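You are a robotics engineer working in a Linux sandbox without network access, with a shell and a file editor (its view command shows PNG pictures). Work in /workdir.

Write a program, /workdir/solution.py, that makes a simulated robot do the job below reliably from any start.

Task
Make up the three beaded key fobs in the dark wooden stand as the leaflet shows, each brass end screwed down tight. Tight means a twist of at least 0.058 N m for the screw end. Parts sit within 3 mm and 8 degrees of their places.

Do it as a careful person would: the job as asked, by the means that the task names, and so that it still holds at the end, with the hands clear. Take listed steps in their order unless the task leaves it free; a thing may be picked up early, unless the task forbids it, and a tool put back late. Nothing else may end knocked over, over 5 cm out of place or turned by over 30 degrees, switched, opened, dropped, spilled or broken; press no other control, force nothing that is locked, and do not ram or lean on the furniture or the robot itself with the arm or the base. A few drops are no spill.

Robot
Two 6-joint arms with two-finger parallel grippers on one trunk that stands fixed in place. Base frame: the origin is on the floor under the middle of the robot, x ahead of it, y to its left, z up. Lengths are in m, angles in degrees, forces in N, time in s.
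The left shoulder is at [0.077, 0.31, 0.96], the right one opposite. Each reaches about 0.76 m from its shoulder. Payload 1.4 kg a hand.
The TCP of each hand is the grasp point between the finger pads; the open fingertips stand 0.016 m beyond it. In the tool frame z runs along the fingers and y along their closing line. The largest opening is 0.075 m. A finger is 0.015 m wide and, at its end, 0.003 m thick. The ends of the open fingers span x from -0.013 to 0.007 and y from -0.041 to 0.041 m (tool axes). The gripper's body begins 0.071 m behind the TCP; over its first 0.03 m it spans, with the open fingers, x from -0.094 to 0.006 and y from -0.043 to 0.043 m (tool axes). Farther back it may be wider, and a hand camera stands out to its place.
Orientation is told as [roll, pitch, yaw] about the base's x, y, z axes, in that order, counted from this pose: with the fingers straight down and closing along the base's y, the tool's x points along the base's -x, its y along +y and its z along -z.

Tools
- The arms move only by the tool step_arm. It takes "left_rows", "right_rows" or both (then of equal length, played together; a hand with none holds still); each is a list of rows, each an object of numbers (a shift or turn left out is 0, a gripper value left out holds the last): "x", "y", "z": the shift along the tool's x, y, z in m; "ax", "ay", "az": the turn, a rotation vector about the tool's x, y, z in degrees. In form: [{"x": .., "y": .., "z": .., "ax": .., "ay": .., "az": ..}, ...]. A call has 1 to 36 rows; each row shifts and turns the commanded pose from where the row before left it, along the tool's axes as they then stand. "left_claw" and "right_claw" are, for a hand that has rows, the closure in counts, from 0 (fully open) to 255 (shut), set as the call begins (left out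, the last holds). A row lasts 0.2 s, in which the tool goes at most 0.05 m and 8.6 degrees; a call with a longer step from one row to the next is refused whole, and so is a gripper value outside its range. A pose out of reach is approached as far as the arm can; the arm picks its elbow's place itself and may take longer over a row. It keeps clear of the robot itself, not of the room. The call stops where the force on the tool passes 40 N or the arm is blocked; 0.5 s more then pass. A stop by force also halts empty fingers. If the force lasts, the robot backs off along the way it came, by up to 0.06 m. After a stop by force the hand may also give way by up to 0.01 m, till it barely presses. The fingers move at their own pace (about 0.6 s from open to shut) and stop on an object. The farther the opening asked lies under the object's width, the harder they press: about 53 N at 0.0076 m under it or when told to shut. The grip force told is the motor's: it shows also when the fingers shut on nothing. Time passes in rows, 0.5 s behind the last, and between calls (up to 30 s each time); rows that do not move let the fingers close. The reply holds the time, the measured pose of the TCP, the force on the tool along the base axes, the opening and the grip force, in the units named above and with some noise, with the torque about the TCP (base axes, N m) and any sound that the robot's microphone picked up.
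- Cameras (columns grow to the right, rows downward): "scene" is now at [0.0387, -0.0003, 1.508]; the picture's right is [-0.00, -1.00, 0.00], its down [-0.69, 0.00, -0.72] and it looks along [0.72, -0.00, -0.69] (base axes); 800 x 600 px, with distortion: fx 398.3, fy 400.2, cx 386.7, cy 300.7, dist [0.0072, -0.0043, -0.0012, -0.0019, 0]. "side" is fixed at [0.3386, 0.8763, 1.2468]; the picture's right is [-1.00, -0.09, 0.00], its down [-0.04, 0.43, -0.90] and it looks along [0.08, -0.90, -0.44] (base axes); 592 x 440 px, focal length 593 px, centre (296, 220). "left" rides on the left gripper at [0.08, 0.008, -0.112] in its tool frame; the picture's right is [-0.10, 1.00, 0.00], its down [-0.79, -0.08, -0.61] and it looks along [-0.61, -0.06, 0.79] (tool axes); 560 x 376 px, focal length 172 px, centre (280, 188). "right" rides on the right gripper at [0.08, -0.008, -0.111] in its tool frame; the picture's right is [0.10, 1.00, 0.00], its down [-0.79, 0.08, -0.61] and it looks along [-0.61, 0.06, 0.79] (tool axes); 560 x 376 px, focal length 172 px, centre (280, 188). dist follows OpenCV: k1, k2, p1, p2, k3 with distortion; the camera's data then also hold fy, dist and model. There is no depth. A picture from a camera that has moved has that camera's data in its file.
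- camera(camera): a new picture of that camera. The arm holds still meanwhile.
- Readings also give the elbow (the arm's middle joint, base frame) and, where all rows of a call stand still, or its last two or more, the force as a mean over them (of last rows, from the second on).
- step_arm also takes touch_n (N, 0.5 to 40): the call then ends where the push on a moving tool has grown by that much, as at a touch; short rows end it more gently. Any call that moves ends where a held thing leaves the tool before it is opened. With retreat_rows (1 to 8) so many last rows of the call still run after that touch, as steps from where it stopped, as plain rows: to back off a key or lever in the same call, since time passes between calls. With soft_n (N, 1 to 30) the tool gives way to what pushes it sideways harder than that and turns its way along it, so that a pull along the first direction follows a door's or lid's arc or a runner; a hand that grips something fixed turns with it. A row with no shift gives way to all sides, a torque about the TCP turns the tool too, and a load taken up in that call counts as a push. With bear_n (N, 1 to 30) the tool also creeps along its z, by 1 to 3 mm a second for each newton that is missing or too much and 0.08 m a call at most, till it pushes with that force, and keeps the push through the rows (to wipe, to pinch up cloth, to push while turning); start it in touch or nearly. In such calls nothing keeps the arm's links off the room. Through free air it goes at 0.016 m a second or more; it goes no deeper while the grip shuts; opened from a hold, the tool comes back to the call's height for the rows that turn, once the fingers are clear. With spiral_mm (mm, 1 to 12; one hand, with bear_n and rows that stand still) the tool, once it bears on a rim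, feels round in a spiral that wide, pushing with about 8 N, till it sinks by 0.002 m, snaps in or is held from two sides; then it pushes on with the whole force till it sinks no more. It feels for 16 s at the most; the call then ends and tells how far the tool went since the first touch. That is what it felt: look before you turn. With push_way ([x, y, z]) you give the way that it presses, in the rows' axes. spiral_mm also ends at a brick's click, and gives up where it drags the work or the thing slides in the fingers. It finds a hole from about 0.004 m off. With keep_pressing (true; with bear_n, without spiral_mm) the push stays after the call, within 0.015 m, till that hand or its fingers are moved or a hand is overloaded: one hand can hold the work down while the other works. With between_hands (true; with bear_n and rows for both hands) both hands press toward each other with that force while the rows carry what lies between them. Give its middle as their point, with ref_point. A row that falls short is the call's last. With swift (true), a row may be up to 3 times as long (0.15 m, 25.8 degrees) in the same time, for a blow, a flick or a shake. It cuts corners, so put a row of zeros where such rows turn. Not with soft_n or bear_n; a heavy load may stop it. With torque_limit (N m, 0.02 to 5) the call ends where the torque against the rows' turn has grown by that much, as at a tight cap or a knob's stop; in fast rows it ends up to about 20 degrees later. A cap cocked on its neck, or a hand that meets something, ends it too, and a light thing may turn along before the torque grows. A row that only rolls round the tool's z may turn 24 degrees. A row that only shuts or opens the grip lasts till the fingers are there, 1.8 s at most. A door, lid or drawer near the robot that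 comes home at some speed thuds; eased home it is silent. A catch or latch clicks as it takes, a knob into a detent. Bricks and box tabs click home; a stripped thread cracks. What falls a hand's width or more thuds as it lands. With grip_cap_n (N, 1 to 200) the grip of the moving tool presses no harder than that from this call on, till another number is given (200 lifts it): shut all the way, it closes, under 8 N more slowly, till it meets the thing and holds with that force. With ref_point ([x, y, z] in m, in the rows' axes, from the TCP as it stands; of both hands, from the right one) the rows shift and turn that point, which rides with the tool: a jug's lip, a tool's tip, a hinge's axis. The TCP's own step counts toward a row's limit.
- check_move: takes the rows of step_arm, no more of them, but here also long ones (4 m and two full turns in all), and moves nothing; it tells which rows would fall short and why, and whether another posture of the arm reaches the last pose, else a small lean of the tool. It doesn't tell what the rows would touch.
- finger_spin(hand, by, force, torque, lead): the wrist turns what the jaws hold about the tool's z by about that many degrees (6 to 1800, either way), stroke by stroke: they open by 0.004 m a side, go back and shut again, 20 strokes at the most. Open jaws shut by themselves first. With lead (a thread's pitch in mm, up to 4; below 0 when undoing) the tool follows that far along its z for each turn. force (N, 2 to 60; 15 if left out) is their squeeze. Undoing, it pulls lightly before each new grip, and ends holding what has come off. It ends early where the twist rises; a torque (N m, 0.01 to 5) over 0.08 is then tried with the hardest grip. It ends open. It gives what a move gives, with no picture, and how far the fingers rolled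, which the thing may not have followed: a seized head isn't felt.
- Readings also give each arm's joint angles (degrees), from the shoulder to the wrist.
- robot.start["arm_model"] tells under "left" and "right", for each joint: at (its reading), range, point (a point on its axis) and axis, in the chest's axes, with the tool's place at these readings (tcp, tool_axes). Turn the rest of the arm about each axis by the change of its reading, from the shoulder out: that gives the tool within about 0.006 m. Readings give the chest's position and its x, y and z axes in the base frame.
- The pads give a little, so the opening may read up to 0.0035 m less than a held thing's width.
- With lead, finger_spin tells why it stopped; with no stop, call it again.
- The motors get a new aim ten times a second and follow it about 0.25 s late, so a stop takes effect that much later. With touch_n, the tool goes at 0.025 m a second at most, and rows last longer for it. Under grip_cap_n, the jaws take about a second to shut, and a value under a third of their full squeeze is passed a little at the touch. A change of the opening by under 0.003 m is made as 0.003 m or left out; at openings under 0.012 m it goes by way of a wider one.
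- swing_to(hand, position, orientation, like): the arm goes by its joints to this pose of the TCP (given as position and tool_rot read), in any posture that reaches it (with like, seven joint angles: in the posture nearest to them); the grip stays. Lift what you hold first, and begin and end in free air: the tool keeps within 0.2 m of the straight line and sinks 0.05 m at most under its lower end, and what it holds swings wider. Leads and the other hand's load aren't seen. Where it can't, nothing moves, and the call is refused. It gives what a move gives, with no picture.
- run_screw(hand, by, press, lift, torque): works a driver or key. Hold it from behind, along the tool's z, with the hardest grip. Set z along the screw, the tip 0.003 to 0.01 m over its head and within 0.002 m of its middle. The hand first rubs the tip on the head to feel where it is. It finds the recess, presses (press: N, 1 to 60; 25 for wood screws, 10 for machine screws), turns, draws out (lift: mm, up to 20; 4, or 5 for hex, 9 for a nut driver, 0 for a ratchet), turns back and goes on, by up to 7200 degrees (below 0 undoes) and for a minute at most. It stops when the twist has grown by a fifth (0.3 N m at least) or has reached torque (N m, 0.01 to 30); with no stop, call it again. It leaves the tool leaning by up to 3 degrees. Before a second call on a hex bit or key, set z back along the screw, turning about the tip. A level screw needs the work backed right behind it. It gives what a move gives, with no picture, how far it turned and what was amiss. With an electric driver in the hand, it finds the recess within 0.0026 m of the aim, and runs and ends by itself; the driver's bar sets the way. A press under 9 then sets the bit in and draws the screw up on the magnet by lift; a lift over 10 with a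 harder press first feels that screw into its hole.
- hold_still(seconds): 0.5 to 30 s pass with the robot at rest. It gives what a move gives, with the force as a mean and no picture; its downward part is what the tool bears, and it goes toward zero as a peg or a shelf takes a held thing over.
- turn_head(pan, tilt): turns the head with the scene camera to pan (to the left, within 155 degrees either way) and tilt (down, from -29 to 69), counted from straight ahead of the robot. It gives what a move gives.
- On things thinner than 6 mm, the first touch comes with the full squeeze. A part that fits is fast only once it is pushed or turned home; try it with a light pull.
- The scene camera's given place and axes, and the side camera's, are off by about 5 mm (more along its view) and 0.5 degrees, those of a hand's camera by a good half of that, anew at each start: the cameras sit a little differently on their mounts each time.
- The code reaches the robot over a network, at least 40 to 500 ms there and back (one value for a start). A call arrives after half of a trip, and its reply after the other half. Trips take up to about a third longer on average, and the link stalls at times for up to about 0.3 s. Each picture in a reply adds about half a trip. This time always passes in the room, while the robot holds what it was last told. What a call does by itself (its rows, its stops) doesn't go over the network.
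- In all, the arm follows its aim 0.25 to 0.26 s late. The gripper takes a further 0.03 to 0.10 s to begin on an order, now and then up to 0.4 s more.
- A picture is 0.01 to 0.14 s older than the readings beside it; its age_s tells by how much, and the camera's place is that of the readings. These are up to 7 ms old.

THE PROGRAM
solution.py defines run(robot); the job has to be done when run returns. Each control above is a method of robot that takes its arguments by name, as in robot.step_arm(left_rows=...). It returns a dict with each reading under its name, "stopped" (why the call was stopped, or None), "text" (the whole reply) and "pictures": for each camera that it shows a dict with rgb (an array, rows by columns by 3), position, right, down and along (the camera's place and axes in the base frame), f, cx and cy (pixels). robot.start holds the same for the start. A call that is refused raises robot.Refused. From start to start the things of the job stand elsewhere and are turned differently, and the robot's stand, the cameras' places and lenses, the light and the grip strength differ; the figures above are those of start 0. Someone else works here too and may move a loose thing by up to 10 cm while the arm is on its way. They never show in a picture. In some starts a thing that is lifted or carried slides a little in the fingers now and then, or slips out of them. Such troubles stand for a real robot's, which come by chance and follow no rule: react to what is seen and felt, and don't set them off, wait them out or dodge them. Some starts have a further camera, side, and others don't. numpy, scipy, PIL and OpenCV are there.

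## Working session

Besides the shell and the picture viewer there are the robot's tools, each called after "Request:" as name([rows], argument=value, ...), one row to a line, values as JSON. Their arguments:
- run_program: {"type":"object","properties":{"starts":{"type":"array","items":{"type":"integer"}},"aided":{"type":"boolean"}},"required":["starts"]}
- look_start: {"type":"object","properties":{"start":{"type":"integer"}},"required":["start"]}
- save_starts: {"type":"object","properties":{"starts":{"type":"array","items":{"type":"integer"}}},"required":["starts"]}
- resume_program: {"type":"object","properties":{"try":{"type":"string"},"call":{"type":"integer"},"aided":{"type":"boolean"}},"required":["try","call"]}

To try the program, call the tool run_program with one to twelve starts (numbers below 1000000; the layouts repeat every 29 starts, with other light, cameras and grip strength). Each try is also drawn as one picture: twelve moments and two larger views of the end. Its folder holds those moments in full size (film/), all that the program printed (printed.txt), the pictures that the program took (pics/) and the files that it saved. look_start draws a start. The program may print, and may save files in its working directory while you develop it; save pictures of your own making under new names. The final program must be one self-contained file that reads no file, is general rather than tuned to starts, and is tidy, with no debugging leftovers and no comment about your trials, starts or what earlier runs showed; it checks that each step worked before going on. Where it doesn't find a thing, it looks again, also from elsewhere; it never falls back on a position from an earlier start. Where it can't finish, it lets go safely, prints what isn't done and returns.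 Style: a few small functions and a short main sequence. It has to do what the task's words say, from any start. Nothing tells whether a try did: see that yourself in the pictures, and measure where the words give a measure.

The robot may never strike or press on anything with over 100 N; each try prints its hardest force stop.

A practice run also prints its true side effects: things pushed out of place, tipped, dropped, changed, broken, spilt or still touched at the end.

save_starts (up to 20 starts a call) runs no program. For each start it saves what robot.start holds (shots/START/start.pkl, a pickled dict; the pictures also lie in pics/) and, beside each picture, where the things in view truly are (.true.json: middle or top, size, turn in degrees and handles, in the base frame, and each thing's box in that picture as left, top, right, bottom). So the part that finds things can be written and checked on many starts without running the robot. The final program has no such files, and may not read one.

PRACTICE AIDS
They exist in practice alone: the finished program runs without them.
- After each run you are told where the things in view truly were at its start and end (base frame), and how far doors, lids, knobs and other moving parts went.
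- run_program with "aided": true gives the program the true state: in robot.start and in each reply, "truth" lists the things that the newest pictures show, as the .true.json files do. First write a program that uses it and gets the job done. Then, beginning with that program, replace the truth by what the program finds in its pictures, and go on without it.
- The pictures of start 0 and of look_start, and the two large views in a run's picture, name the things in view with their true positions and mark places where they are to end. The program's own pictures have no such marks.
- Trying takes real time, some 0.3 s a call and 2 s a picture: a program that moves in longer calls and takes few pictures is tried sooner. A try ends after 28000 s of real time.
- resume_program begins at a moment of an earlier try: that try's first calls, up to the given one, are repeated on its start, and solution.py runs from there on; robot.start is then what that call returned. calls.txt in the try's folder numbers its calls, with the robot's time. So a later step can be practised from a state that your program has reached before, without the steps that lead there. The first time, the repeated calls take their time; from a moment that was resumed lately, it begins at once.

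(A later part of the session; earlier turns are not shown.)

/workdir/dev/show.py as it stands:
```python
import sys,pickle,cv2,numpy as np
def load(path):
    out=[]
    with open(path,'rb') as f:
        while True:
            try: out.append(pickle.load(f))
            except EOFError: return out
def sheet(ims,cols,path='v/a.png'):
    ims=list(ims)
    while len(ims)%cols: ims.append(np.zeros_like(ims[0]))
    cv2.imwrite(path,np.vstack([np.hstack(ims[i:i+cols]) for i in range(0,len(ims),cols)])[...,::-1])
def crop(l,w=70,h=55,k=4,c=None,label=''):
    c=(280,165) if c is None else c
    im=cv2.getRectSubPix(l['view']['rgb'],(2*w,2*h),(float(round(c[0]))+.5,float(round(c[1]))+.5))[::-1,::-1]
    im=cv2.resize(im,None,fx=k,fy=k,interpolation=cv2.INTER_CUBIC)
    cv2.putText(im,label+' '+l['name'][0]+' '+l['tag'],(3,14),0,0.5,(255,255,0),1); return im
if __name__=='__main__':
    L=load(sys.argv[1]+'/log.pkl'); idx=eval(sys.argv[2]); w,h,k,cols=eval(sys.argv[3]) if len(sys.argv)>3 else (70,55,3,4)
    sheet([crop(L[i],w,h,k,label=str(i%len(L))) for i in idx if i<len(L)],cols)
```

```bash
cd /workdir && cat src/b_pictures.py src/c_parts.py
```

```text
# ---------------------------------------------------------------- pictures

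class View:
    """A picture with its camera's pose."""

    def __init__(self, picture):
        self.rgb, self.at = picture['rgb'], np.array(picture['position'])
        u, _, v = np.linalg.svd(np.array([picture['right'], picture['down'], picture['along']]).T)
        self.rot = u @ v
        self.focal = np.array([picture['f'], picture.get('fy', picture['f'])])
        self.centre = np.array([picture['cx'], picture['cy']]) - 0.5
        self.lens = np.array(picture.get('dist', np.zeros(5)))
        self.image = cv2.GaussianBlur(self.rgb.astype(np.float32), (0, 0), 0.5)

    def pixel(self, points):
        d = (np.asarray(points) - self.at) @ self.rot
        x, y = np.moveaxis(d[..., :2] / np.maximum(d[..., 2:], 1e-4), -1, 0)
        if self.lens.any():
            k1, k2, p1, p2, k3 = self.lens
            r = np.minimum(x * x + y * y, 2.0)
            gain = 1 + k1 * r + k2 * r * r + k3 * r ** 3
            x, y = x * gain + 2 * p1 * x * y + p2 * (r + 2 * x * x), y * gain + p1 * (r + 2 * y * y) + 2 * p2 * x * y
        return np.stack([x, y], -1) * self.focal + self.centre

    def rays(self, uv):
        xy = (np.asarray(uv) - self.centre) / self.focal
        return np.concatenate([xy, np.ones_like(xy[..., :1])], -1)

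    def sample(self, uv):
        """Colours at a table of pixel places; black outside the picture."""
        return cv2.remap(self.image, uv.astype(np.float32), None, cv2.INTER_CUBIC).clip(0)

    def from_above(self, z, centre, half, step):
        """The picture's logarithm laid onto a level plane, and the place of each of its pixels."""
        ticks = [c + np.arange(-round(h / step), round(h / step) + 1) * step for c, h in zip(centre, half)]
        points = np.stack(np.broadcast_arrays(ticks[0][:, None], ticks[1], z), -1)
        return np.log(self.sample(self.pixel(points)) + 8), points


def mat_lines(view):
    """Rays to points on the mat's grid lines, the coordinate that each line fixes, and weights."""
    grey, soft = cv2.GaussianBlur(view.image.mean(2), (0, 0), 0.5), cv2.GaussianBlur(view.image, (0, 0), 2.0)
    level, log = soft.mean(2) + 8, np.log(soft + 8)
    edge = np.abs(cv2.Sobel(log, -1, 1, 0)).max(2) + np.abs(cv2.Sobel(log, -1, 0, 1)).max(2)
    v, u = np.mgrid[:grey.shape[0], :grey.shape[1]].astype(np.float32)
    rays = view.rays(np.stack([u, v], -1)).astype(np.float32)
    near = -rays @ view.rot[2] > (view.at[2] - MAT_Z) / 0.45 * np.linalg.norm(rays, axis=2)
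    plain, warm = near & (ndi.maximum_filter(edge, 3) < 0.28) & (level > 35), log[..., 0] - log[..., 2]
    plain[:3] = plain[-3:] = plain[:, :3] = plain[:, -3:] = False
    plain &= warm < np.percentile(np.r_[warm[plain], 0], 10) + 0.14
    fine = (grey - cv2.GaussianBlur(grey, (0, 0), 2.0)) / level * plain
    found = []
    for axis in (0, 1):
        along = (view.rot[1 - axis, :2] - rays[..., :2] * view.rot[1 - axis, 2]).astype(np.float32)
        tx, ty = cv2.split(along / (np.linalg.norm(along, axis=2, keepdims=True) + 1e-9))
        ridge = sum(cv2.remap(fine, u + k * tx, v + k * ty, cv2.INTER_LINEAR) for k in np.linspace(-9, 9, 13).tolist()) / 13
        low, high = (cv2.remap(ridge, u - k * ty, v + k * tx, cv2.INTER_CUBIC) for k in (-1, 1))
        floor = max(0.003, -np.percentile(np.r_[ridge[plain], 0], 10))
        top = plain & (ridge > floor) & (ridge > low) & (ridge > high)
        shift = 0.5 * (high - low)[top] / (2 * ridge - low - high)[top]
        found.append(np.c_[view.rays(np.c_[u[top] - shift * ty[top], v[top] + shift * tx[top]]),
                           np.full(top.sum(), axis), np.minimum(ridge[top] / floor - 0.7, 2.0) / 2])
    found = np.vstack(found)
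    return found[:, :3], found[:, 3].astype(int), found[:, 4]


def line_direction(rays, weights, axis):
    """The way that one family of grid lines runs, searched round the base axis."""
    rays = rays / np.linalg.norm(rays, axis=1)[:, None]

    def sharpness(tip):
        angle = np.arctan2(rays[:, axis] - tip[0] * rays[:, 1 - axis], tip[1] * rays[:, 1 - axis] - rays[:, 2])
        return (np.diff(np.convolve(np.bincount(((angle + 3.2) * bins).astype(int), weights, 3), [1, 2, 1])) ** 2).sum()

    best = np.zeros(2)
    for step, count, bins in ((0.75, 12, 215), (0.2, 4, 345)):
        steps = np.radians(np.arange(-count, count + 1) * step)
        best = max(best + np.stack(np.meshgrid(steps, steps), -1).reshape(-1, 2), key=sharpness)
    way = np.ones(3)
    way[axis], way[2] = best
    return way / np.linalg.norm(way)


def seek_mat(view, origin):
    """A copy of a view whose pose is degrees and centimetres off, set onto the nearest fit of the grid."""
    view = copy.copy(view)
    rays, axis, weights = mat_lines(view)
    along_y, along_x = (line_direction(rays[axis == a] @ view.rot.T, weights[axis == a], a) for a in (0, 1))
    u, _, v = np.linalg.svd(np.array([along_x, along_y, np.cross(along_x, along_y)]))
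    view.rot = u @ v @ view.rot
    rays, axis, weights = mat_lines(view)
    rays = rays @ view.rot.T
    heights = view.at[2] - MAT_Z + np.arange(-0.025, 0.025, 0.0004)
    waves = np.array([np.exp(2j * np.pi / MAT_PITCH[a] * np.outer(heights, rays[axis == a, a] / -rays[axis == a, 2]))
                      @ weights[axis == a] for a in (0, 1)])
    best = np.abs(waves).sum(0).argmax()
    xy = origin - np.angle(waves[:, best]) / (2 * np.pi) * MAT_PITCH
    view.at = np.r_[xy + np.round((view.at[:2] - xy) / MAT_PITCH) * MAT_PITCH, MAT_Z + heights[best]]
    return view


def fit_mat(view, origin):
    """A copy of a view with its pose fitted to the grid, that pose's covariance and the share of points that fit."""
    view = copy.copy(view)
    rays, axis, weights = mat_lines(view)
    across, rows, moved = np.eye(3)[axis], np.arange(len(axis)), np.zeros(6)
    prior = np.diag(np.r_[[0.02] * 3, [0.004] * 3] ** -2) * 5
    for width in (3, 3, 2, 2, 1.5, 1.2, 1, 1):
        way, height = rays @ view.rot.T, view.at[2] - MAT_Z
        hit = view.at[axis] - way[rows, axis] * height / np.minimum(way[:, 2], -1e-3)
        line = origin[axis] + np.round((hit - origin[axis]) / MAT_PITCH[axis]) * MAT_PITCH[axis]
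        normal = across * height + np.outer(line - view.at[axis], EZ)
        scale = view.focal[0] / (np.linalg.norm((normal @ view.rot)[:, :2], axis=1) + 1e-9)
        miss = (normal * way).sum(1) * scale
        slope = np.c_[np.cross(way, normal), -across[:, :2] * way[:, 2:], way[rows, axis]] * scale[:, None]
        usable = weights * (-0.025 * way[:, 2] * scale > 6)
        trust = usable / (1 + (miss / width) ** 2) ** 2
        info = slope.T @ (slope * trust[:, None]) + prior
        step = -np.linalg.solve(info, slope.T @ (trust * miss) + prior @ moved)
        view.rot, view.at, moved = turn(step[:3]) @ view.rot, view.at + step[3:], moved + step
    view.spread, view.share = 5 * np.linalg.inv(info), trust.sum() / (usable.sum() + 60)
    return view


def find_stand(views, centre, half):
    """The middle of the dark stand, by its wood and its white dot; None if it does not show."""
    logs, places = zip(*(view.from_above(STAND_TOP, centre, np.add(half, (0.04, 0.13)), 0.001) for view in views))
    log, points = np.median(logs, 0), places[0]
    red = log[..., 0] - log[..., 1]
    wood, white = cv2.blur(np.clip((red - 0.15) / 0.15, 0, 1), (250, 64)), log.mean(2) - red
    dot = cv2.GaussianBlur(white, (0, 0), 3) - cv2.GaussianBlur(white, (0, 0), 8)
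    score = (wood ** 2 * np.roll(dot, -np.round(STAND_DOT * 1000).astype(int), (0, 1)))[40:-40, 130:-130]
    return points[40:-40, 130:-130, :2].reshape(-1, 2)[score.argmax()] if score.max() > 0.3 else None


def find_fingertips(views, near):
    """The pixels of the fingers' ends, which stay dark while the background changes."""
    grey, tips = np.percentile([view.image.mean(2) for view in views], 80, axis=0).astype(np.float32), []
    for uv in near:
        patch = cv2.resize(cv2.getRectSubPix(grey, (31, 31), uv.tolist()), None, fx=8, fy=8, interpolation=cv2.INTER_CUBIC)
        labels, _ = ndi.label(patch < np.percentile(patch, [3, 60]).mean())
        rows, columns = np.nonzero(labels == np.bincount(labels[-1], minlength=2)[1:].argmax() + 1)
        tips.append(uv + (np.array([columns[rows < rows.min() + 16].mean(), rows.min()]) + 0.5) / 8 - 15.5)
    return np.array(tips)


# ---------------------------------------------------------------- parts

def lathe(radius, low, high, bottom=0.0, top=0.0):
    """Points on an upright round body whose rims are rounded off."""
    rim, ring = np.linspace(0, np.pi / 2, 5), np.linspace(0, 2 * np.pi, 32, endpoint=False)
    r = np.r_[radius - bottom + bottom * np.sin(rim), radius - top + top * np.cos(rim)][:, None]
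    z = np.r_[low + bottom - bottom * np.cos(rim), high - top + top * np.sin(rim)][:, None]
    return np.stack(np.broadcast_arrays(r * np.cos(ring), r * np.sin(ring), z), -1).reshape(-1, 3)


def slot_outline(yaw):
    return [np.array([[x, y, 0] for x in (-0.0017, 0.0017) for y in (-0.0075, 0.0075)]) @ turn(EZ * np.radians(yaw)).T]


# A shape: its convex pieces, its height, the gap that the fingers read on it, and how high the fingertips take it.
Shape = collections.namedtuple('Shape', 'name pieces height gap hold')
BARREL = Shape('barrel', [lathe(.0081, 0, .0155, .0032, .0032), lathe(.0027, .0152, .0152)], .015, .0156, .0035)
DISC = Shape('disc', [lathe(.0102, 0, .0105, .003, .003), lathe(.0027, .0102, .0102)], .010, .0196, .0025)
END = Shape('end', [lathe(.0078, 0, .0155, .0018, .0053)], .0155, .0152, .005)
BAR = Shape('bar', [lathe(.0063, .018, .0215, 0, .001), lathe(.0018, .026, .090)], .090, .003, .055)
BAR_HEAD = [np.vstack([BAR.pieces[0], lathe(.007, 0, .018, .006) * [0.2, 1, 1]]), lathe(.0018, .026, .046)]

# Logarithms of red and of blue over green, and of brightness, all against the mat.
COLOURS = [('black', (0.09, -0.08, -0.4)), ('white', (0.06, -0.06, 0.5)), ('red', (0.8, -0.13, -0.35)),
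           ('orange', (0.8, -0.42, -0.3)), ('brown', (0.36, -0.34, -0.4)), ('yellow', (0.22, -0.92, 0.0)),
           ('yellow', (0.1, -0.65, 0.25)), ('green', (-0.22, -0.52, -0.45)), ('blue', (-0.19, 0.48, -0.45)),
           ('purple', (0.33, 0.42, -0.3))]
Blob = collections.namedtuple('Blob', 'foot colour ground strength')


def outline(view, points):
    """Pixels about evenly spread round a convex piece, and the outward normals there."""
    uv = view.pixel(points)
    hull = uv[cv2.convexHull(uv.astype(np.float32), returnPoints=False)[:, 0]]
    hull = np.r_[hull, hull[:1]]
    along = np.r_[0, np.cumsum(np.linalg.norm(np.diff(hull, axis=0), axis=1))]
    stops = np.linspace(0, along[-1], int(np.clip(along[-1], 8, 60)), endpoint=False)
    edge = np.c_[np.interp(stops, along, hull[:, 0]), np.interp(stops, along, hull[:, 1])]
    way = np.roll(edge, -1, 0) - np.roll(edge, 1, 0)
    return edge, way[:, ::-1] * [1, -1] / (np.linalg.norm(way, axis=1)[:, None] + 1e-9)


def contrast(view, pieces, foot, offsets, probe=0.8):
    """How sharply a shape's outline shows in a picture, for each offset from its foot."""
    scores = []
    for piece in pieces:
        middle, (edge, normal) = foot + piece.mean(0), outline(view, foot + piece)
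        uv = edge + (view.pixel(middle + offsets) - view.pixel(middle))[:, None]
        outer, inner = (view.sample(uv + way * probe * normal) + 25 for way in (1, -1))
        scores.append(np.sqrt(np.linalg.norm(np.log(outer / inner), axis=2).clip(0, 0.8)))
    return np.hstack(scores).mean(1)


def shows(view, pieces, foot):
    return contrast(view, pieces, foot, np.zeros((1, 3)))[0]


def locate(views, pieces, guess, reach, axes=(EX, EY)):
    """The foot near a guess, along two axes, at which the outline fits the pictures best, and how well."""
    foot = np.array(guess, float)
    for half, step, probe in ((reach, 0.001, 1.2), (0.002, 0.0004, 0.8), (0.0004, 0.0001, 0.8)):
        ticks = np.arange(-round(half / step), round(half / step) + 1) * step
        offsets = np.stack(np.meshgrid(ticks, ticks), -1).reshape(-1, 2) @ np.array(axes)
        scores = np.mean([contrast(view, pieces, foot, offsets, probe) for view in views], 0)
        foot += offsets[scores.argmax()]
    return foot, scores.max()


def tint(log):
    return np.stack([log[..., 0] - log[..., 1], log[..., 2] - log[..., 1], log.mean(-1)], -1)


def mat_tint(view, stand):
    """The tint of the mat, which is the bluest large thing in view."""
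    tints = tint(view.from_above(MAT_Z, stand, MAT_HALF, 0.005)[0]).reshape(-1, 3)
    tints = tints[tints[:, 2] > 3.9]
    warm = tints[:, 0] - tints[:, 1]
    return np.median(tints[warm <= np.percentile(warm, 40)], 0)


def colour_miss(colour, name):
    return min(np.linalg.norm((colour - value) / (0.1, 0.13, 0.35)) for other, value in COLOURS if other == name)


def colour_name(colour):
    return min((name for name, _ in COLOURS), key=lambda name: colour_miss(colour, name))


def side_colour(view, shape, foot, stand):
    """The tint of a standing part, a little below its middle."""
    ring = foot + lathe(0.004, 0.3 * shape.height, 0.3 * shape.height)[:32]
    return np.median(tint(np.log(view.sample(view.pixel(ring)[None])[0] + 8)), 0) - mat_tint(view, stand)


def ring_mean(image, inner, outer):
    x, y = np.mgrid[-14:15, -14:15] * SURVEY_STEP
    kernel = (np.abs(np.hypot(x / 1.15, y) - (inner + outer) / 2) <= (outer - inner) / 2).astype(np.float32)
    return cv2.filter2D(image, -1, kernel / kernel.sum())


def find_blobs(view, stand):
    """Bead-sized spots that stand out from an even ground."""
    log, points = view.from_above(0.751, stand - (0.03, 0), (0.21, MAT_HALF[1]), SURVEY_STEP)
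    tints = (tint(log) - mat_tint(view, stand)).astype(np.float32)
    ground, square = ring_mean(tints, 0.013, 0.017), (tints ** 2).sum(2)
    level = (ground ** 2).sum(2)
    rough = np.sqrt((ring_mean(square, 0.013, 0.017) - level).clip(0))
    apart = np.sqrt((ring_mean(square, 0, 0.009) - 2 * (ring_mean(tints, 0, 0.009) * ground).sum(2) + level).clip(0))
    strength, colour = cv2.GaussianBlur(apart / (rough + 0.04), (0, 0), 1), ring_mean(tints, 0.0025, 0.0065)
    peaks = (strength == ndi.maximum_filter(strength, 13)) & (strength > 1.5)
    points[..., 2] = np.where(ground[..., 2] + 2 * (ground[..., 0] - ground[..., 1]) > 0.4, TRAY_Z, MAT_Z + 0.0005)
    return [Blob(*values) for values in zip(points[peaks], colour[peaks], ground[peaks], strength[peaks])]


def find_holder(view, stand):
    """The middle and the yaw of the light wooden holder, or None."""
    log, points = view.from_above(HOLDER_TOP, stand, MAT_HALF, SURVEY_STEP)
    tints = tint(log) - mat_tint(view, stand)
    wood = ((tints[..., 0] - tints[..., 1] > 0.38) & (tints[..., 2] > 0.05)).astype(np.uint8)
    round_brush = [cv2.getStructuringElement(cv2.MORPH_ELLIPSE, (size, size)) for size in (11, 19)]
    wood = cv2.morphologyEx(wood, cv2.MORPH_CLOSE, round_brush[0], borderType=cv2.BORDER_CONSTANT, borderValue=0)
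    labels, count = ndi.label(cv2.morphologyEx(wood, cv2.MORPH_OPEN, round_brush[1], borderValue=0))
    for label in range(1, count + 1):
        middle, size, angle = cv2.minAreaRect(points[labels == label][:, :2].astype(np.float32) * 1000)
        if np.abs(np.sort(size) - HOLDER_SIZE * 1000).max() < 14:
            return np.array(middle) / 1000, (angle + 90 * (size[0] > size[1]) + 90) % 180 - 90
    return None
```

```bash
cd /workdir && ls runs/021 | head -30; cat dev/lab.py; cat dev/build.py; python3 dev/build.py && python3 -m py_compile solution.py && wc -l solution.py
```

```text
import sys,pickle,time,os; sys.path.insert(0,'dev')
from show import load, sheet
import glob
for f in sorted(glob.glob('src/[a-y]_*.py')): exec(compile(open(f).read(),f,'exec'))
np.set_printoptions(precision=4, suppress=True, linewidth=200)
def record(*a): pass
def note(*a): print(*a)
def mk(d):
    v=View.__new__(View); v.__dict__.update(d); v.image=cv2.GaussianBlur(v.rgb.astype(np.float32),(0,0),0.5); return v
def data(): return pickle.load(open('v/data.pkl','rb'))
def top(v,z,c,half,step,gain=1.0):
    log,P=v.from_above(z,c,half,step); im=(np.exp(log)-8).clip(0,255)
    return (255*(im/255)**(1/gain)).astype(np.uint8)[::-1,::-1].copy()
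def runlog(run): return load(f'runs/{run}/log.pkl')
def view_of(run,call,L=None):
    l=[l for l in (L or runlog(run)) if l['kind'] in('look','scene') and l['call']==call][0]
    cams=[int(x.split()[0]) for x in open(f'runs/{run}/calls.txt') if x.split()[-1]=='camera']; fs=sorted((f for f in glob.glob(f'runs/{run}/pics/*.png') if '/000_' not in f),key=lambda f:int(os.path.basename(f).split('_')[0]))
    f=fs[cams.index(call)-len(cams)]; return mk(dict(l['view'],rgb=cv2.imread(f)[...,::-1].copy()))
def crop(v,point,w=40,h=40,k=4,marks=(),label=''):
    c=np.round(v.pixel(point))+.5; im=cv2.resize(cv2.getRectSubPix(v.rgb,(2*w,2*h),tuple(c.tolist())),None,fx=k,fy=k,interpolation=cv2.INTER_CUBIC)
    for (pieces,foot),col in zip(marks,((255,0,0),(0,255,0),(0,255,255))):
        for p in pieces:
            for e in outline(v,foot+p)[0][::2]: cv2.circle(im,tuple(np.round((e-c+[w,h])*k-.5).astype(int).tolist()),1,col,-1)
    im=im[::-1,::-1].copy() if not v.lens.any() else im
    cv2.putText(im,str(label),(3,14),0,0.45,(255,255,0),1); return im
SH={s.name:s for s in (BAR,BARREL,DISC,END)}
def rep_crop(run,r,L,**k):
    v=view_of(run,r['call'],L); sh=SH[r['shape']]; pieces=slot_outline(0) if r['what'] in('socket','slot') else sh.pieces
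    foot=r['foot']-(BAR.height*EZ if r['what']=='rod' else 0)
    return crop(v,foot+(0.03 if sh is BAR and r['what']!='rod' else 0.075 if sh is BAR else 0.007)*EZ,marks=[(pieces,foot)],label='%s %d %s'%(run.split('t')[-1],r['call'],r['what']),**k)
import sys,glob,re
src=''.join(open(f).read().rstrip('\n')+'\n\n\n' for f in sorted(glob.glob('/workdir/src/*.py'))).rstrip('\n')+'\n'
if 'final' in sys.argv: src=''.join(l for l in src.splitlines(True) if '# DEBUG' not in l)
else: src+=open('/workdir/dev/debug.py').read()+''.join(open(f).read() for f in sys.argv[1:])
open('/workdir/solution.py','w').write(src); compile(src,'solution.py','exec'); print(len(src.splitlines()),'lines')
1260 lines
1260 solution.pyls: cannot access 'runs/021': No such file or directory
```

```bash
cd /workdir && ls runs | tail -30; ls runs/021* | head -30
```

```text
017_start11
017_start12
017_start2
017_start3
017_start4
017_start5
017_start6
017_start7
017_start8
017_start9
018_start0
018_start13
018_start2
018_start3
019_start0
019_start13
019_start2
019_start3
020_start0
020_start13
020_start2
020_start3
020_start5
020_start7
021_start0
021_start1
021_start13
021_start2
021_start5
021_start7
runs/021_start0:
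calls.txt
film
film.png
log.pkl
notes.txt
pics
printed.txt
solution.py

runs/021_start1:
calls.txt
film
film.png
log.pkl
notes.txt
pics
printed.txt
solution.py

runs/021_start13:
calls.txt
film
film.png
log.pkl
notes.txt
pics
printed.txt
solution.py
```

Request:
run_program(starts=[3,4,6,8,9,10,11,12], aided=true)

```text
start 3: the program ran to its end; ended at 2194 s after 1152 calls; force stops 0; side effects: none; picture: runs/022_start3/film.png
truly, at the start (base frame, m): bead bar middle [0.502, 0.095, 0.789], turned -93.0 degrees; bead bar middle [0.5, 0.045, 0.789], turned -93.0 degrees; bead bar middle [0.498, -0.005, 0.789], turned -93.0 degrees; black disc bead middle [0.552, 0.315, 0.749], turned 78.0 degrees; orange barrel bead middle [0.442, -0.23, 0.751], turned 73.0 degrees; white disc bead middle [0.478, -0.288, 0.749], turned 73.0 degrees; orange barrel bead middle [0.429, -0.278, 0.751], turned 73.0 degrees; black disc bead middle [0.505, 0.322, 0.749], turned 78.0 degrees; blue barrel bead middle [0.486, -0.246, 0.751], turned 73.0 degrees; white barrel bead middle [0.541, 0.265, 0.751], turned 78.0 degrees; red barrel bead middle [0.496, 0.276, 0.751], turned 78.0 degrees; blue barrel bead middle [0.585, -0.269, 0.751], turned 73.0 degrees; green barrel bead middle [0.444, 0.283, 0.751], turned 78.0 degrees; yellow barrel bead middle [0.566, -0.317, 0.751], turned 73.0 degrees; brown barrel bead middle [0.603, 0.307, 0.751], turned 78.0 degrees; green barrel bead middle [0.533, -0.255, 0.751], turned 73.0 degrees
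truly, at the end (base frame, m): bead bar middle [0.6, 0.085, 0.793], turned -94.0 degrees; bead bar middle [0.6, 0.011, 0.793], turned -94.0 degrees; bead bar middle [0.6, -0.064, 0.793], turned -93.0 degrees; black disc bead middle [0.6, 0.085, 0.776], turned 44.0 degrees; orange barrel bead middle [0.599, 0.085, 0.788], turned 93.0 degrees; white disc bead middle [0.599, 0.085, 0.801], turned 105.0 degrees; orange barrel bead middle [0.6, 0.085, 0.813], turned 115.0 degrees; black disc bead middle [0.6, 0.086, 0.826], turned 87.0 degrees; blue barrel bead middle [0.6, 0.011, 0.823], turned -51.0 degrees; white barrel bead middle [0.6, 0.01, 0.793], turned -39.0 degrees; red barrel bead middle [0.6, 0.01, 0.808], turned -98.0 degrees; blue barrel bead middle [0.6, 0.01, 0.778], turned 40.0 degrees; green barrel bead middle [0.6, -0.065, 0.823], turned 113.0 degrees; yellow barrel bead middle [0.6, -0.065, 0.793], turned 42.0 degrees; brown barrel bead middle [0.6, -0.065, 0.808], turned -79.0 degrees; green barrel bead middle [0.6, -0.065, 0.778], turned 54.0 degrees

start 4: the program ran to its end; ended at 1975 s after 1122 calls; force stops 0; side effects: none; picture: runs/022_start4/film.png
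truly, at the start (base frame, m): bead bar middle [0.508, 0.083, 0.789], turned -89.0 degrees; bead bar middle [0.51, 0.033, 0.789], turned -89.0 degrees; bead bar middle [0.511, -0.017, 0.789], turned -89.0 degrees; black disc bead middle [0.574, 0.238, 0.749], turned 85.0 degrees; orange barrel bead middle [0.443, -0.336, 0.751], turned 117.0 degrees; white disc bead middle [0.511, -0.352, 0.749], turned 117.0 degrees; orange barrel bead middle [0.468, -0.379, 0.751], turned 117.0 degrees; black disc bead middle [0.527, 0.239, 0.749], turned 85.0 degrees; blue barrel bead middle [0.487, -0.316, 0.751], turned 117.0 degrees; white barrel bead middle [0.569, 0.187, 0.751], turned 85.0 degrees; red barrel bead middle [0.522, 0.193, 0.751], turned 85.0 degrees; blue barrel bead middle [0.573, -0.264, 0.751], turned 117.0 degrees; green barrel bead middle [0.471, 0.194, 0.751], turned 85.0 degrees; yellow barrel bead middle [0.593, -0.312, 0.751], turned 117.0 degrees; brown barrel bead middle [0.625, 0.235, 0.751], turned 85.0 degrees; green barrel bead middle [0.527, -0.29, 0.751], turned 117.0 degrees
truly, at the end (base frame, m): bead bar middle [0.6, 0.035, 0.793], turned -94.0 degrees; bead bar middle [0.6, -0.114, 0.793], turned -93.0 degrees; bead bar middle [0.6, -0.04, 0.793], turned -94.0 degrees; black disc bead middle [0.6, 0.035, 0.776], turned 50.0 degrees; orange barrel bead middle [0.6, 0.035, 0.788], turned 134.0 degrees; white disc bead middle [0.599, 0.035, 0.801], turned 159.0 degrees; orange barrel bead middle [0.599, 0.035, 0.813], turned 129.0 degrees; black disc bead middle [0.6, 0.036, 0.826], turned 50.0 degrees; blue barrel bead middle [0.6, -0.04, 0.823], turned 76.0 degrees; white barrel bead middle [0.6, -0.04, 0.793], turned 34.0 degrees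; red barrel bead middle [0.6, -0.04, 0.808], turned 34.0 degrees; blue barrel bead middle [0.6, -0.041, 0.778], turned 118.0 degrees; green barrel bead middle [0.601, -0.115, 0.823], turned 45.0 degrees; yellow barrel bead middle [0.6, -0.114, 0.793], turned 130.0 degrees; brown barrel bead middle [0.601, -0.115, 0.808], turned 20.0 degrees; green barrel bead middle [0.6, -0.114, 0.778], turned 130.0 degrees
bead 2 of fob 2: no barrel is where it was seen

start 6: the program ran to its end; ended at 1579 s after 1041 calls; force stops 0; side effects: none; picture: runs/022_start6/film.png
truly, at the start (base frame, m): bead bar middle [0.536, -0.062, 0.789], turned -87.0 degrees; bead bar middle [0.538, -0.112, 0.789], turned -87.0 degrees; bead bar middle [0.541, -0.162, 0.789], turned -87.0 degrees; black disc bead middle [0.525, 0.275, 0.749], turned 102.0 degrees; orange barrel bead middle [0.476, -0.288, 0.751], turned 70.0 degrees; white disc bead middle [0.509, -0.349, 0.749], turned 70.0 degrees; orange barrel bead middle [0.461, -0.336, 0.751], turned 70.0 degrees; black disc bead middle [0.479, 0.262, 0.749], turned 102.0 degrees; blue barrel bead middle [0.52, -0.307, 0.751], turned 70.0 degrees; white barrel bead middle [0.536, 0.225, 0.751], turned 102.0 degrees; red barrel bead middle [0.49, 0.217, 0.751], turned 102.0 degrees; blue barrel bead middle [0.617, -0.335, 0.751], turned 70.0 degrees; green barrel bead middle [0.44, 0.202, 0.751], turned 102.0 degrees; yellow barrel bead middle [0.595, -0.382, 0.751], turned 70.0 degrees; brown barrel bead middle [0.575, 0.289, 0.751], turned 102.0 degrees; green barrel bead middle [0.566, -0.318, 0.751], turned 70.0 degrees
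truly, at the end (base frame, m): bead bar middle [0.6, 0.035, 0.793], turned -92.0 degrees; bead bar middle [0.6, -0.04, 0.793], turned -90.0 degrees; bead bar middle [0.6, -0.115, 0.793], turned -90.0 degrees; black disc bead middle [0.599, 0.034, 0.826], turned -31.0 degrees; orange barrel bead middle [0.601, 0.035, 0.813], turned 59.0 degrees; white disc bead middle [0.601, 0.035, 0.801], turned 74.0 degrees; orange barrel bead middle [0.601, 0.035, 0.788], turned 75.0 degrees; black disc bead middle [0.6, 0.034, 0.776], turned 53.0 degrees; blue barrel bead middle [0.601, -0.04, 0.823], turned 94.0 degrees; white barrel bead middle [0.601, -0.04, 0.793], turned 84.0 degrees; red barrel bead middle [0.601, -0.04, 0.808], turned 84.0 degrees; blue barrel bead middle [0.601, -0.04, 0.778], turned 100.0 degrees; green barrel bead middle [0.601, -0.114, 0.823], turned 72.0 degrees; yellow barrel bead middle [0.601, -0.115, 0.793], turned 100.0 degrees; brown barrel bead middle [0.601, -0.115, 0.808], turned 44.0 degrees; green barrel bead middle [0.6, -0.114, 0.778], turned 94.0 degrees
bead 3 of fob 3: no barrel is where it was seen
tightening brass end 1: the brass end is not between the fingers
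tightening brass end 1: the brass end is not between the fingers
tightening brass end 1: the brass end is not between the fingers
tightening brass end 1: the brass end is not between the fingers
tightening brass end 1: the brass end is not between the fingers
tightening brass end 1: the brass end is not between the fingers
The fobs are not finished: tightening brass end 1 is not done

start 8: the program ran to its end; ended at 637 s after 440 calls; force stops 0; side effects: none; picture: runs/022_start8/film.png
truly, at the start (base frame, m): bead bar middle [0.339, -0.004, 0.789], turned -93.0 degrees; bead bar middle [0.336, -0.054, 0.789], turned -93.0 degrees; bead bar middle [0.334, -0.104, 0.789], turned -93.0 degrees; black disc bead middle [0.431, 0.24, 0.749], turned 108.0 degrees; orange barrel bead middle [0.47, -0.286, 0.751], turned 98.0 degrees; white disc bead middle [0.528, -0.324, 0.749], turned 98.0 degrees; orange barrel bead middle [0.479, -0.335, 0.751], turned 98.0 degrees; black disc bead middle [0.387, 0.222, 0.749], turned 108.0 degrees; blue barrel bead middle [0.517, -0.281, 0.751], turned 98.0 degrees; white barrel bead middle [0.447, 0.191, 0.751], turned 108.0 degrees; red barrel bead middle [0.401, 0.178, 0.751], turned 108.0 degrees; blue barrel bead middle [0.616, -0.261, 0.751], turned 98.0 degrees; green barrel bead middle [0.353, 0.159, 0.751], turned 108.0 degrees; yellow barrel bead middle [0.619, -0.313, 0.751], turned 98.0 degrees; brown barrel bead middle [0.479, 0.257, 0.751], turned 108.0 degrees; green barrel bead middle [0.564, -0.27, 0.751], turned 98.0 degrees
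truly, at the end (base frame, m): bead bar middle [0.5, -0.04, 0.793], turned -90.0 degrees; bead bar middle [0.5, -0.115, 0.793], turned -90.0 degrees; bead bar middle [0.5, 0.035, 0.793], turned -91.0 degrees; black disc bead middle [0.431, 0.24, 0.749], turned 108.0 degrees; orange barrel bead middle [0.47, -0.286, 0.751], turned 98.0 degrees; white disc bead middle [0.528, -0.324, 0.749], turned 98.0 degrees; orange barrel bead middle [0.501, 0.035, 0.788], turned 140.0 degrees; black disc bead middle [0.5, 0.034, 0.776], turned 92.0 degrees; blue barrel bead middle [0.518, -0.281, 0.751], turned 98.0 degrees; white barrel bead middle [0.447, 0.191, 0.751], turned 108.0 degrees; red barrel bead middle [0.401, 0.178, 0.751], turned 108.0 degrees; blue barrel bead middle [0.501, -0.04, 0.778], turned 126.0 degrees; green barrel bead middle [0.5, -0.115, 0.778], turned 78.0 degrees; yellow barrel bead middle [0.62, -0.313, 0.751], turned 98.0 degrees; brown barrel bead middle [0.479, 0.257, 0.751], turned 108.0 degrees; green barrel bead middle [0.564, -0.27, 0.751], turned 98.0 degrees
bead 2 of fob 2: that is no white barrel bead
bead 2 of fob 2: no barrel is where it was seen
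bead 2 of fob 2: that is no white barrel bead
bead 2 of fob 2: no barrel is where it was seen
bead 2 of fob 2: that is no white barrel bead
bead 2 of fob 2: that is no white barrel bead
The fobs are not finished: bead 2 of fob 2 is not done

start 9: the program ran to its end; ended at 1964 s after 1069 calls; force stops 0; side effects: none; picture: runs/022_start9/film.png
truly, at the start (base frame, m): bead bar middle [0.393, -0.116, 0.789], turned -87.0 degrees; bead bar middle [0.395, -0.166, 0.789], turned -87.0 degrees; bead bar middle [0.397, -0.215, 0.789], turned -87.0 degrees; black disc bead middle [0.502, 0.192, 0.749], turned 83.0 degrees; orange barrel bead middle [0.421, -0.315, 0.751], turned 84.0 degrees; white disc bead middle [0.467, -0.366, 0.749], turned 84.0 degrees; orange barrel bead middle [0.417, -0.365, 0.751], turned 84.0 degrees; black disc bead middle [0.454, 0.194, 0.749], turned 83.0 degrees; blue barrel bead middle [0.467, -0.323, 0.751], turned 84.0 degrees; white barrel bead middle [0.496, 0.141, 0.751], turned 83.0 degrees; red barrel bead middle [0.449, 0.148, 0.751], turned 83.0 degrees; blue barrel bead middle [0.568, -0.328, 0.751], turned 84.0 degrees; green barrel bead middle [0.397, 0.15, 0.751], turned 83.0 degrees; yellow barrel bead middle [0.558, -0.379, 0.751], turned 84.0 degrees; brown barrel bead middle [0.553, 0.189, 0.751], turned 83.0 degrees; green barrel bead middle [0.515, -0.323, 0.751], turned 84.0 degrees
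truly, at the end (base frame, m): bead bar middle [0.55, -0.015, 0.793], turned -94.0 degrees; bead bar middle [0.55, -0.09, 0.793], turned -93.0 degrees; bead bar middle [0.55, -0.165, 0.793], turned -94.0 degrees; black disc bead middle [0.551, -0.016, 0.776], turned 57.0 degrees; orange barrel bead middle [0.55, -0.016, 0.813], turned 110.0 degrees; white disc bead middle [0.55, -0.016, 0.801], turned 98.0 degrees; orange barrel bead middle [0.55, -0.015, 0.788], turned 124.0 degrees; black disc bead middle [0.551, -0.015, 0.826], turned 58.0 degrees; blue barrel bead middle [0.549, -0.089, 0.823], turned 165.0 degrees; white barrel bead middle [0.55, -0.09, 0.793], turned -2.0 degrees; red barrel bead middle [0.55, -0.09, 0.808], turned -60.0 degrees; blue barrel bead middle [0.55, -0.09, 0.778], turned 70.0 degrees; green barrel bead middle [0.55, -0.165, 0.823], turned -24.0 degrees; yellow barrel bead middle [0.55, -0.165, 0.793], turned -36.0 degrees; brown barrel bead middle [0.55, -0.165, 0.808], turned 50.0 degrees; green barrel bead middle [0.55, -0.165, 0.778], turned 16.0 degrees

start 10: the program ran to its end; ended at 876 s after 756 calls; force stops 0; side effects: none; picture: runs/022_start10/film.png
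truly, at the start (base frame, m): bead bar middle [0.392, -0.02, 0.789], turned -105.0 degrees; bead bar middle [0.378, -0.068, 0.789], turned -105.0 degrees; bead bar middle [0.365, -0.116, 0.789], turned -105.0 degrees; black disc bead middle [0.431, 0.188, 0.749], turned 85.0 degrees; orange barrel bead middle [0.452, -0.335, 0.751], turned 87.0 degrees; white disc bead middle [0.501, -0.384, 0.749], turned 87.0 degrees; orange barrel bead middle [0.451, -0.385, 0.751], turned 87.0 degrees; black disc bead middle [0.384, 0.188, 0.749], turned 85.0 degrees; blue barrel bead middle [0.499, -0.34, 0.751], turned 87.0 degrees; white barrel bead middle [0.427, 0.137, 0.751], turned 85.0 degrees; red barrel bead middle [0.38, 0.142, 0.751], turned 85.0 degrees; blue barrel bead middle [0.6, -0.34, 0.751], turned 87.0 degrees; green barrel bead middle [0.328, 0.143, 0.751], turned 85.0 degrees; yellow barrel bead middle [0.593, -0.392, 0.751], turned 87.0 degrees; brown barrel bead middle [0.482, 0.186, 0.751], turned 85.0 degrees; green barrel bead middle [0.547, -0.339, 0.751], turned 87.0 degrees
truly, at the end (base frame, m): bead bar middle [0.5, -0.165, 0.793], turned -92.0 degrees; bead bar middle [0.5, -0.09, 0.793], turned -91.0 degrees; bead bar middle [0.5, -0.015, 0.793], turned -93.0 degrees; black disc bead middle [0.5, -0.015, 0.776], turned 64.0 degrees; orange barrel bead middle [0.5, -0.015, 0.813], turned 121.0 degrees; white disc bead middle [0.5, -0.015, 0.801], turned 143.0 degrees; orange barrel bead middle [0.5, -0.015, 0.788], turned 132.0 degrees; black disc bead middle [0.501, -0.015, 0.826], turned -55.0 degrees; blue barrel bead middle [0.5, -0.089, 0.823], turned 123.0 degrees; white barrel bead middle [0.501, -0.09, 0.793], turned 76.0 degrees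; red barrel bead middle [0.501, -0.09, 0.808], turned 55.0 degrees; blue barrel bead middle [0.501, -0.089, 0.778], turned 111.0 degrees; green barrel bead middle [0.501, -0.165, 0.778], turned 44.0 degrees; yellow barrel bead middle [0.501, -0.164, 0.793], turned 111.0 degrees; brown barrel bead middle [0.5, -0.165, 0.808], turned 50.0 degrees; green barrel bead middle [0.501, -0.165, 0.823], turned 111.0 degrees
bead 2 of fob 2: that is no white barrel bead
bead 2 of fob 2: that is no white barrel bead
tightening brass end 1: the brass end is not between the fingers
The right arm is not parked: a place is out of reach
tightening brass end 1: a place is out of reach
The right arm is not parked: a place is out of reach
tightening brass end 1: a place is out of reach
The right arm is not parked: a place is out of reach
tightening brass end 1: a place is out of reach
The right arm is not parked: a place is out of reach
tightening brass end 1: a place is out of reach
The right arm is not parked: a place is out of reach
tightening brass end 1: a place is out of reach
The right arm is not parked: a place is out of reach
The fobs are not finished: tightening brass end 1 is not done
The right arm is not parked: a place is out of reach

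start 11: the program ran to its end; ended at 3135 s after 1570 calls; force stops 0; side effects: none; picture: runs/022_start11/film.png
truly, at the start (base frame, m): bead bar middle [0.547, 0.116, 0.789], turned -81.0 degrees; bead bar middle [0.554, 0.066, 0.789], turned -81.0 degrees; bead bar middle [0.562, 0.017, 0.789], turned -81.0 degrees; black disc bead middle [0.573, 0.289, 0.749], turned 97.0 degrees; orange barrel bead middle [0.493, -0.303, 0.751], turned 122.0 degrees; white disc bead middle [0.562, -0.314, 0.749], turned 122.0 degrees; orange barrel bead middle [0.521, -0.344, 0.751], turned 122.0 degrees; black disc bead middle [0.526, 0.28, 0.749], turned 97.0 degrees; blue barrel bead middle [0.535, -0.28, 0.751], turned 122.0 degrees; white barrel bead middle [0.58, 0.238, 0.751], turned 97.0 degrees; red barrel bead middle [0.533, 0.234, 0.751], turned 97.0 degrees; blue barrel bead middle [0.616, -0.221, 0.751], turned 122.0 degrees; green barrel bead middle [0.482, 0.223, 0.751], turned 97.0 degrees; yellow barrel bead middle [0.641, -0.267, 0.751], turned 122.0 degrees; brown barrel bead middle [0.624, 0.298, 0.751], turned 97.0 degrees; green barrel bead middle [0.572, -0.251, 0.751], turned 122.0 degrees
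truly, at the end (base frame, m): bead bar middle [0.65, 0.085, 0.793], turned -94.0 degrees; bead bar middle [0.65, -0.064, 0.793], turned -93.0 degrees; bead bar middle [0.65, 0.011, 0.793], turned -93.0 degrees; black disc bead middle [0.65, 0.085, 0.776], turned 51.0 degrees; orange barrel bead middle [0.65, 0.085, 0.788], turned 140.0 degrees; white disc bead middle [0.65, 0.085, 0.801], turned 137.0 degrees; orange barrel bead middle [0.65, 0.085, 0.813], turned 76.0 degrees; black disc bead middle [0.65, 0.084, 0.826], turned 133.0 degrees; blue barrel bead middle [0.65, 0.011, 0.823], turned -42.0 degrees; white barrel bead middle [0.65, 0.011, 0.793], turned 36.0 degrees; red barrel bead middle [0.649, 0.011, 0.808], turned -11.0 degrees; blue barrel bead middle [0.65, 0.011, 0.778], turned 117.0 degrees; green barrel bead middle [0.65, -0.064, 0.823], turned 40.0 degrees; yellow barrel bead middle [0.65, -0.065, 0.793], turned 129.0 degrees; brown barrel bead middle [0.65, -0.065, 0.808], turned 39.0 degrees; green barrel bead middle [0.65, -0.065, 0.778], turned 131.0 degrees

start 12: the program ran to its end; ended at 1855 s after 1007 calls; force stops 0; side effects: none; picture: runs/022_start12/film.png
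truly, at the start (base frame, m): bead bar middle [0.404, -0.122, 0.789], turned -115.0 degrees; bead bar middle [0.382, -0.167, 0.789], turned -115.0 degrees; bead bar middle [0.361, -0.212, 0.789], turned -115.0 degrees; black disc bead middle [0.42, 0.232, 0.749], turned 111.0 degrees; orange barrel bead middle [0.352, -0.337, 0.751], turned 82.0 degrees; white disc bead middle [0.398, -0.389, 0.749], turned 82.0 degrees; orange barrel bead middle [0.347, -0.387, 0.751], turned 82.0 degrees; black disc bead middle [0.377, 0.211, 0.749], turned 111.0 degrees; blue barrel bead middle [0.399, -0.346, 0.751], turned 82.0 degrees; white barrel bead middle [0.439, 0.184, 0.751], turned 111.0 degrees; red barrel bead middle [0.394, 0.168, 0.751], turned 111.0 degrees; blue barrel bead middle [0.5, -0.354, 0.751], turned 82.0 degrees; green barrel bead middle [0.348, 0.146, 0.751], turned 111.0 degrees; yellow barrel bead middle [0.488, -0.405, 0.751], turned 82.0 degrees; brown barrel bead middle [0.467, 0.253, 0.751], turned 111.0 degrees; green barrel bead middle [0.447, -0.348, 0.751], turned 82.0 degrees
truly, at the end (base frame, m): bead bar middle [0.5, -0.165, 0.793], turned -93.0 degrees; bead bar middle [0.5, -0.015, 0.793], turned -92.0 degrees; bead bar middle [0.5, -0.09, 0.793], turned -94.0 degrees; black disc bead middle [0.5, -0.016, 0.776], turned 85.0 degrees; orange barrel bead middle [0.5, -0.015, 0.788], turned 127.0 degrees; white disc bead middle [0.5, -0.016, 0.801], turned 140.0 degrees; orange barrel bead middle [0.5, -0.016, 0.813], turned 130.0 degrees; black disc bead middle [0.5, -0.016, 0.826], turned 92.0 degrees; blue barrel bead middle [0.5, -0.09, 0.823], turned 110.0 degrees; white barrel bead middle [0.5, -0.091, 0.793], turned 83.0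 degrees; red barrel bead middle [0.5, -0.09, 0.808], turned 78.0 degrees; blue barrel bead middle [0.5, -0.091, 0.778], turned 111.0 degrees; green barrel bead middle [0.5, -0.166, 0.823], turned 38.0 degrees; yellow barrel bead middle [0.499, -0.165, 0.793], turned 90.0 degrees; brown barrel bead middle [0.499, -0.165, 0.808], turned 42.0 degrees; green barrel bead middle [0.499, -0.165, 0.778], turned 91.0 degrees
```

```bash
cd /workdir && for s in 6 10; do echo "#### $s"; awk '/===== brass end 1/{f=1} f' runs/022_start$s/notes.txt | grep -v trace | cut -c1-220 | head -60; done
```

```text
#### 6
===== brass end 1 t 823.4 858.6
call 720 offset [ 4.5 -2.4  0. ] 41
survey #723 holder (array([ 527.61, -117.22]), 4.1) yellow purple
plan left cost 1.4 [511.65 -90.29 761.5 ] headings -42 -24 tilt 37 hold 0.005 
  sight #726 end score 0.89 [1.4 1.3 0. ] 
  sight #728 end score 0.89 [1.7 1.1 0. ] 
held [ 5.87 -0.   16.96] aside -0.7218 gap 0.0154
first stroke 14.5 -65.5 37.0
  in hand #739 end score 0.85 [ 0.  -0.2  1. ] 
  in hand #741 end score 0.87 [ 0.  -0.1  1.2] 
  in hand #745 end score 0.87 [0.  0.3 1.9] 
  in hand #747 end score 0.86 [0.  0.4 0.5] 
set on [ 0.88 -0.19 -4.37] [-4.21 -0.99 -9.03]
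turned [-1.7  -3.35 -5.07]
  pull #761 disc score 0.86 [6.7 0.  6. ] truth black [ 1.3  0.6 -6. ] tilt 1
back down [ 0.33 -1.06 -3.65]
===== tightening brass end 1 t 823.4 911.7
call 764 offset [ 4.5 -2.4  0. ] 41
strokes left 58 36 -66
  NOFIT #772 left share 0.42 odds 46 [-0.61  1.04  0.69 -0.48 -2.23  3.23]
  end on #772 end score 0.72 [ 0.2  0.2 -3. ] 
stroke [-0.36  0.    0.37] [-0.62 -0.45  2.04] gap 0.0149 by 101.8895 [0.03, -0.09, 0.04] 
stroke [ 1.14  0.58 -1.04] [-1.36 -0.19 -1.49] gap 0.0149 by 101.5291 [-0.02, -0.01, 0.08] 
stroke [-0.77  1.05 -1.  ] [-0.41 -2.56  1.99] gap 0.0149 by 101.8508 [-0.03, -0.07, 0.07] 
stroke [1.06 0.2  0.89] [-0.72 -0.87  0.21] gap 0.0149 by 101.5996 [-0.01, -0.09, 0.08] 
stroke [ 0.54 -0.02  0.83] [-0.66 -0.25 -0.12] gap 0.0149 by 101.4056 [-0.04, -0.09, -0.01] 
stroke [-0.73 -0.03  0.55] [-0.63 -1.1   1.42] gap 0.0149 by 101.7936 [0.0, -0.08, 0.09] 
stroke [ 0.51 -0.29  0.88] [-0.21  1.1  -0.34] gap 0.0149 by 101.9231 [-0.03, -0.12, 0.09] 
stroke [-0.07 -0.7   0.99] [-0.26  0.1   1.11] gap 0.0149 by 101.5839 [0.09, 0.08, 0.07] 
stroke [ 0.25  0.4  -0.97] [-0.07 -0.09 -0.31] gap 0.0149 by 101.8853 [-0.02, -0.04, 0.01] 
stroke [-0.26  0.07  0.52] [-0.94  0.69  0.74] gap 0.0149 by 101.5598 [-0.02, -0.07, 0.06] 
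stroke [ 2.72 -1.27  8.54] [-2.84  1.93  4.15] gap 0.0149 by 101.5445 [-0.06, 0.02, 0.04] 
stroke [ 0.36 -0.21  0.19] [-0.8   0.97 -1.45] gap 0.0149 by 101.7417 [-0.02, 0.01, 0.04] 
stroke [-0.59 -0.05 -0.75] [-0.12 -1.1  -0.21] gap 0.0149 by 101.8672 [0.01, -0.04, 0.06] 
stroke [-0.57 -0.74 -0.98] [-0.74  1.08  1.24] gap 0.0149 by 101.7192 [-0.01, -0.05, 0.03] 
stroke [-0.71 -1.04 -0.27] [-0.53  1.05 -1.91] gap 0.0149 by 101.3666 [-0.01, -0.03, 0.08] 
stroke [-0.22  0.18  0.24] [ 0.2   1.88 -0.83] gap 0.0149 by 101.6777 [0.0, -0.04, 0.1] 
stroke [ 0.52 -0.71  1.07] [-0.99 -0.75  1.5 ] gap 0.0149 by 101.559 [-0.05, -0.02, 0.06] 
stroke [-0.46  0.75  0.44] [-0.1  -0.1   1.79] gap 0.0149 by 101.2443 [-0.04, -0.03, 0.05] 
stroke [ 0.32  0.66 -0.58] [-1.14 -2.58  0.97] gap 0.0149 by 101.3464 [-0.05, -0.05, 0.01] 
stroke [ 0.62 -0.33  0.64] [-1.28 -0.05 -1.1 ] gap 0.0149 by 101.4761 [-0.01, -0.03, 0.04] 
STOPPED stopped in row 1 (left hand): the held thing left the tool; the commanded pose is now the measured one
stroke [0.28 0.31 1.28] [3.84 0.8  7.37] gap 0.0 by -0.1247 [0.01, 0.02, 0.02] 
TROUBLE tightening brass end 1 the brass end is not between the fingers
===== tightening brass end 1 t 1245.7 1253.6
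call 857 offset [ 4.5 -2.4  0. ] 41
strokes left 58 36 -66
  end on #864 end score 0.48 [-3.7 -1.8 -3. ] 
STOPPED stopped in row 23 (left hand): the torque grew by the amount asked; the commanded pose is now the measured one
stroke [-0.66 -0.49  0.09] [-0.76  0.41  1.81] gap 0.0149 by 86.2203 [0.07, 0.08, -0.02] 
STOPPED stopped in row 8 (left hand): the torque grew by the amount asked; the commanded pose is now the measured one
stroke [-0.89 -0.4  -1.12] [-0.85 -0.97 -2.11] gap 0.0149 by 2.3896 [-0.04, -0.08, -0.03] 
STOPPED stopped in row 8 (left hand): the torque grew by the amount asked; the commanded pose is now the measured one
stroke [ 0.71 -0.36  0.42] [1.32 0.79 1.43] gap 0.0146 by 2.0971 [-0.05, -0.04, 0.0] 
STOPPED stopped in row 8 (left hand): the torque grew by the amount asked; the commanded pose is now the measured one
stroke [-0.1   0.15  0.15] [-0.44 -0.02 -0.31] gap 0.0149 by 3.3808 [-0.05, -0.02, 0.02] 
STOPPED stopped in row 8 (left hand): the torque grew by the amount asked; the commanded pose is now the measured one
stroke [ 1.04 -0.07 -0.14] [-0.05 -0.11 -1.09] gap 0.0149 by 2.0393 [-0.07, -0.06, -0.06] 
STOPPED stopped in row 8 (left hand): the torque grew by the amount asked; the commanded pose is now the measured one
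stroke [-0.61  0.18 -0.43] [-0.13 -0.07  0.41] gap 0.0149 by 2.5113 [-0.04, -0.05, 0.03] 
#### 10
===== brass end 1 t 740.9 775.8
call 680 offset [2.9 7.9 0. ] 40
survey #683 holder (array([371.65, -56.87]), -14.6) yellow purple black
plan left cost 0.8 [ 339.97 -123.02  761.5 ] headings -54 -36 tilt 31 hold 0.005 
  sight #686 end score 0.75 [-3.5 -1.   0. ] 
  sight #688 end score 0.73 [-3.4 -1.2  0. ] 
held [ 6.18 -0.   16.86] aside -0.5949 gap 0.0152
first stroke 17.5 -62.5 31.0
  in hand #700 end score 0.83 [0.  0.1 0.4] 
  in hand #702 end score 0.83 [ 0.  -0.2  0.5] 
  in hand #706 end score 0.85 [ 0.  -0.1  0.1] 
  in hand #708 end score 0.80 [ 0.  -0.2  1.1] 
set on [-0.09  0.59 -4.7 ] [-1.63 -0.18 -9.23]
turned [ 0.77 -1.6  -3.98]
  pull #724 disc score 0.72 [6.1 0.  8.5] truth black [-0.7  1.4 -7. ] tilt 1
back down [ 0.06 -0.08 -4.05]
===== tightening brass end 1 t 740.9 830.2
call 730 offset [2.9 7.9 0. ] 40
strokes right 42 66 -45
  end on #739 end score 0.80 [ 0.3  1.4 -3. ] 
stroke [ 0.27  0.47 -0.33] [ 0.05 -0.92 -1.53] gap 0.0191 by 111.4785 [0.02, -0.04, 0.0] 
TROUBLE tightening brass end 1 the brass end is not between the fingers
===== tightening brass end 1 t 860.2 861.4
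call 744 offset [2.9 7.9 0. ] 40
strokes right 42 66 -45
TROUBLE tightening brass end 1 a place is out of reach
===== tightening brass end 1 t 862.7 863.9
call 746 offset [2.9 7.9 0. ] 40
strokes right 42 66 -45
TROUBLE tightening brass end 1 a place is out of reach
===== tightening brass end 1 t 865.1 866.3
call 748 offset [2.9 7.9 0. ] 40
strokes right 42 66 -45
TROUBLE tightening brass end 1 a place is out of reach
===== tightening brass end 1 t 867.5 868.7
call 750 offset [2.9 7.9 0. ] 40
strokes right 42 66 -45
TROUBLE tightening brass end 1 a place is out of reach
===== tightening brass end 1 t 870.0 871.2
call 752 offset [2.9 7.9 0. ] 40
strokes right 42 66 -45
TROUBLE tightening brass end 1 a place is out of reach
```

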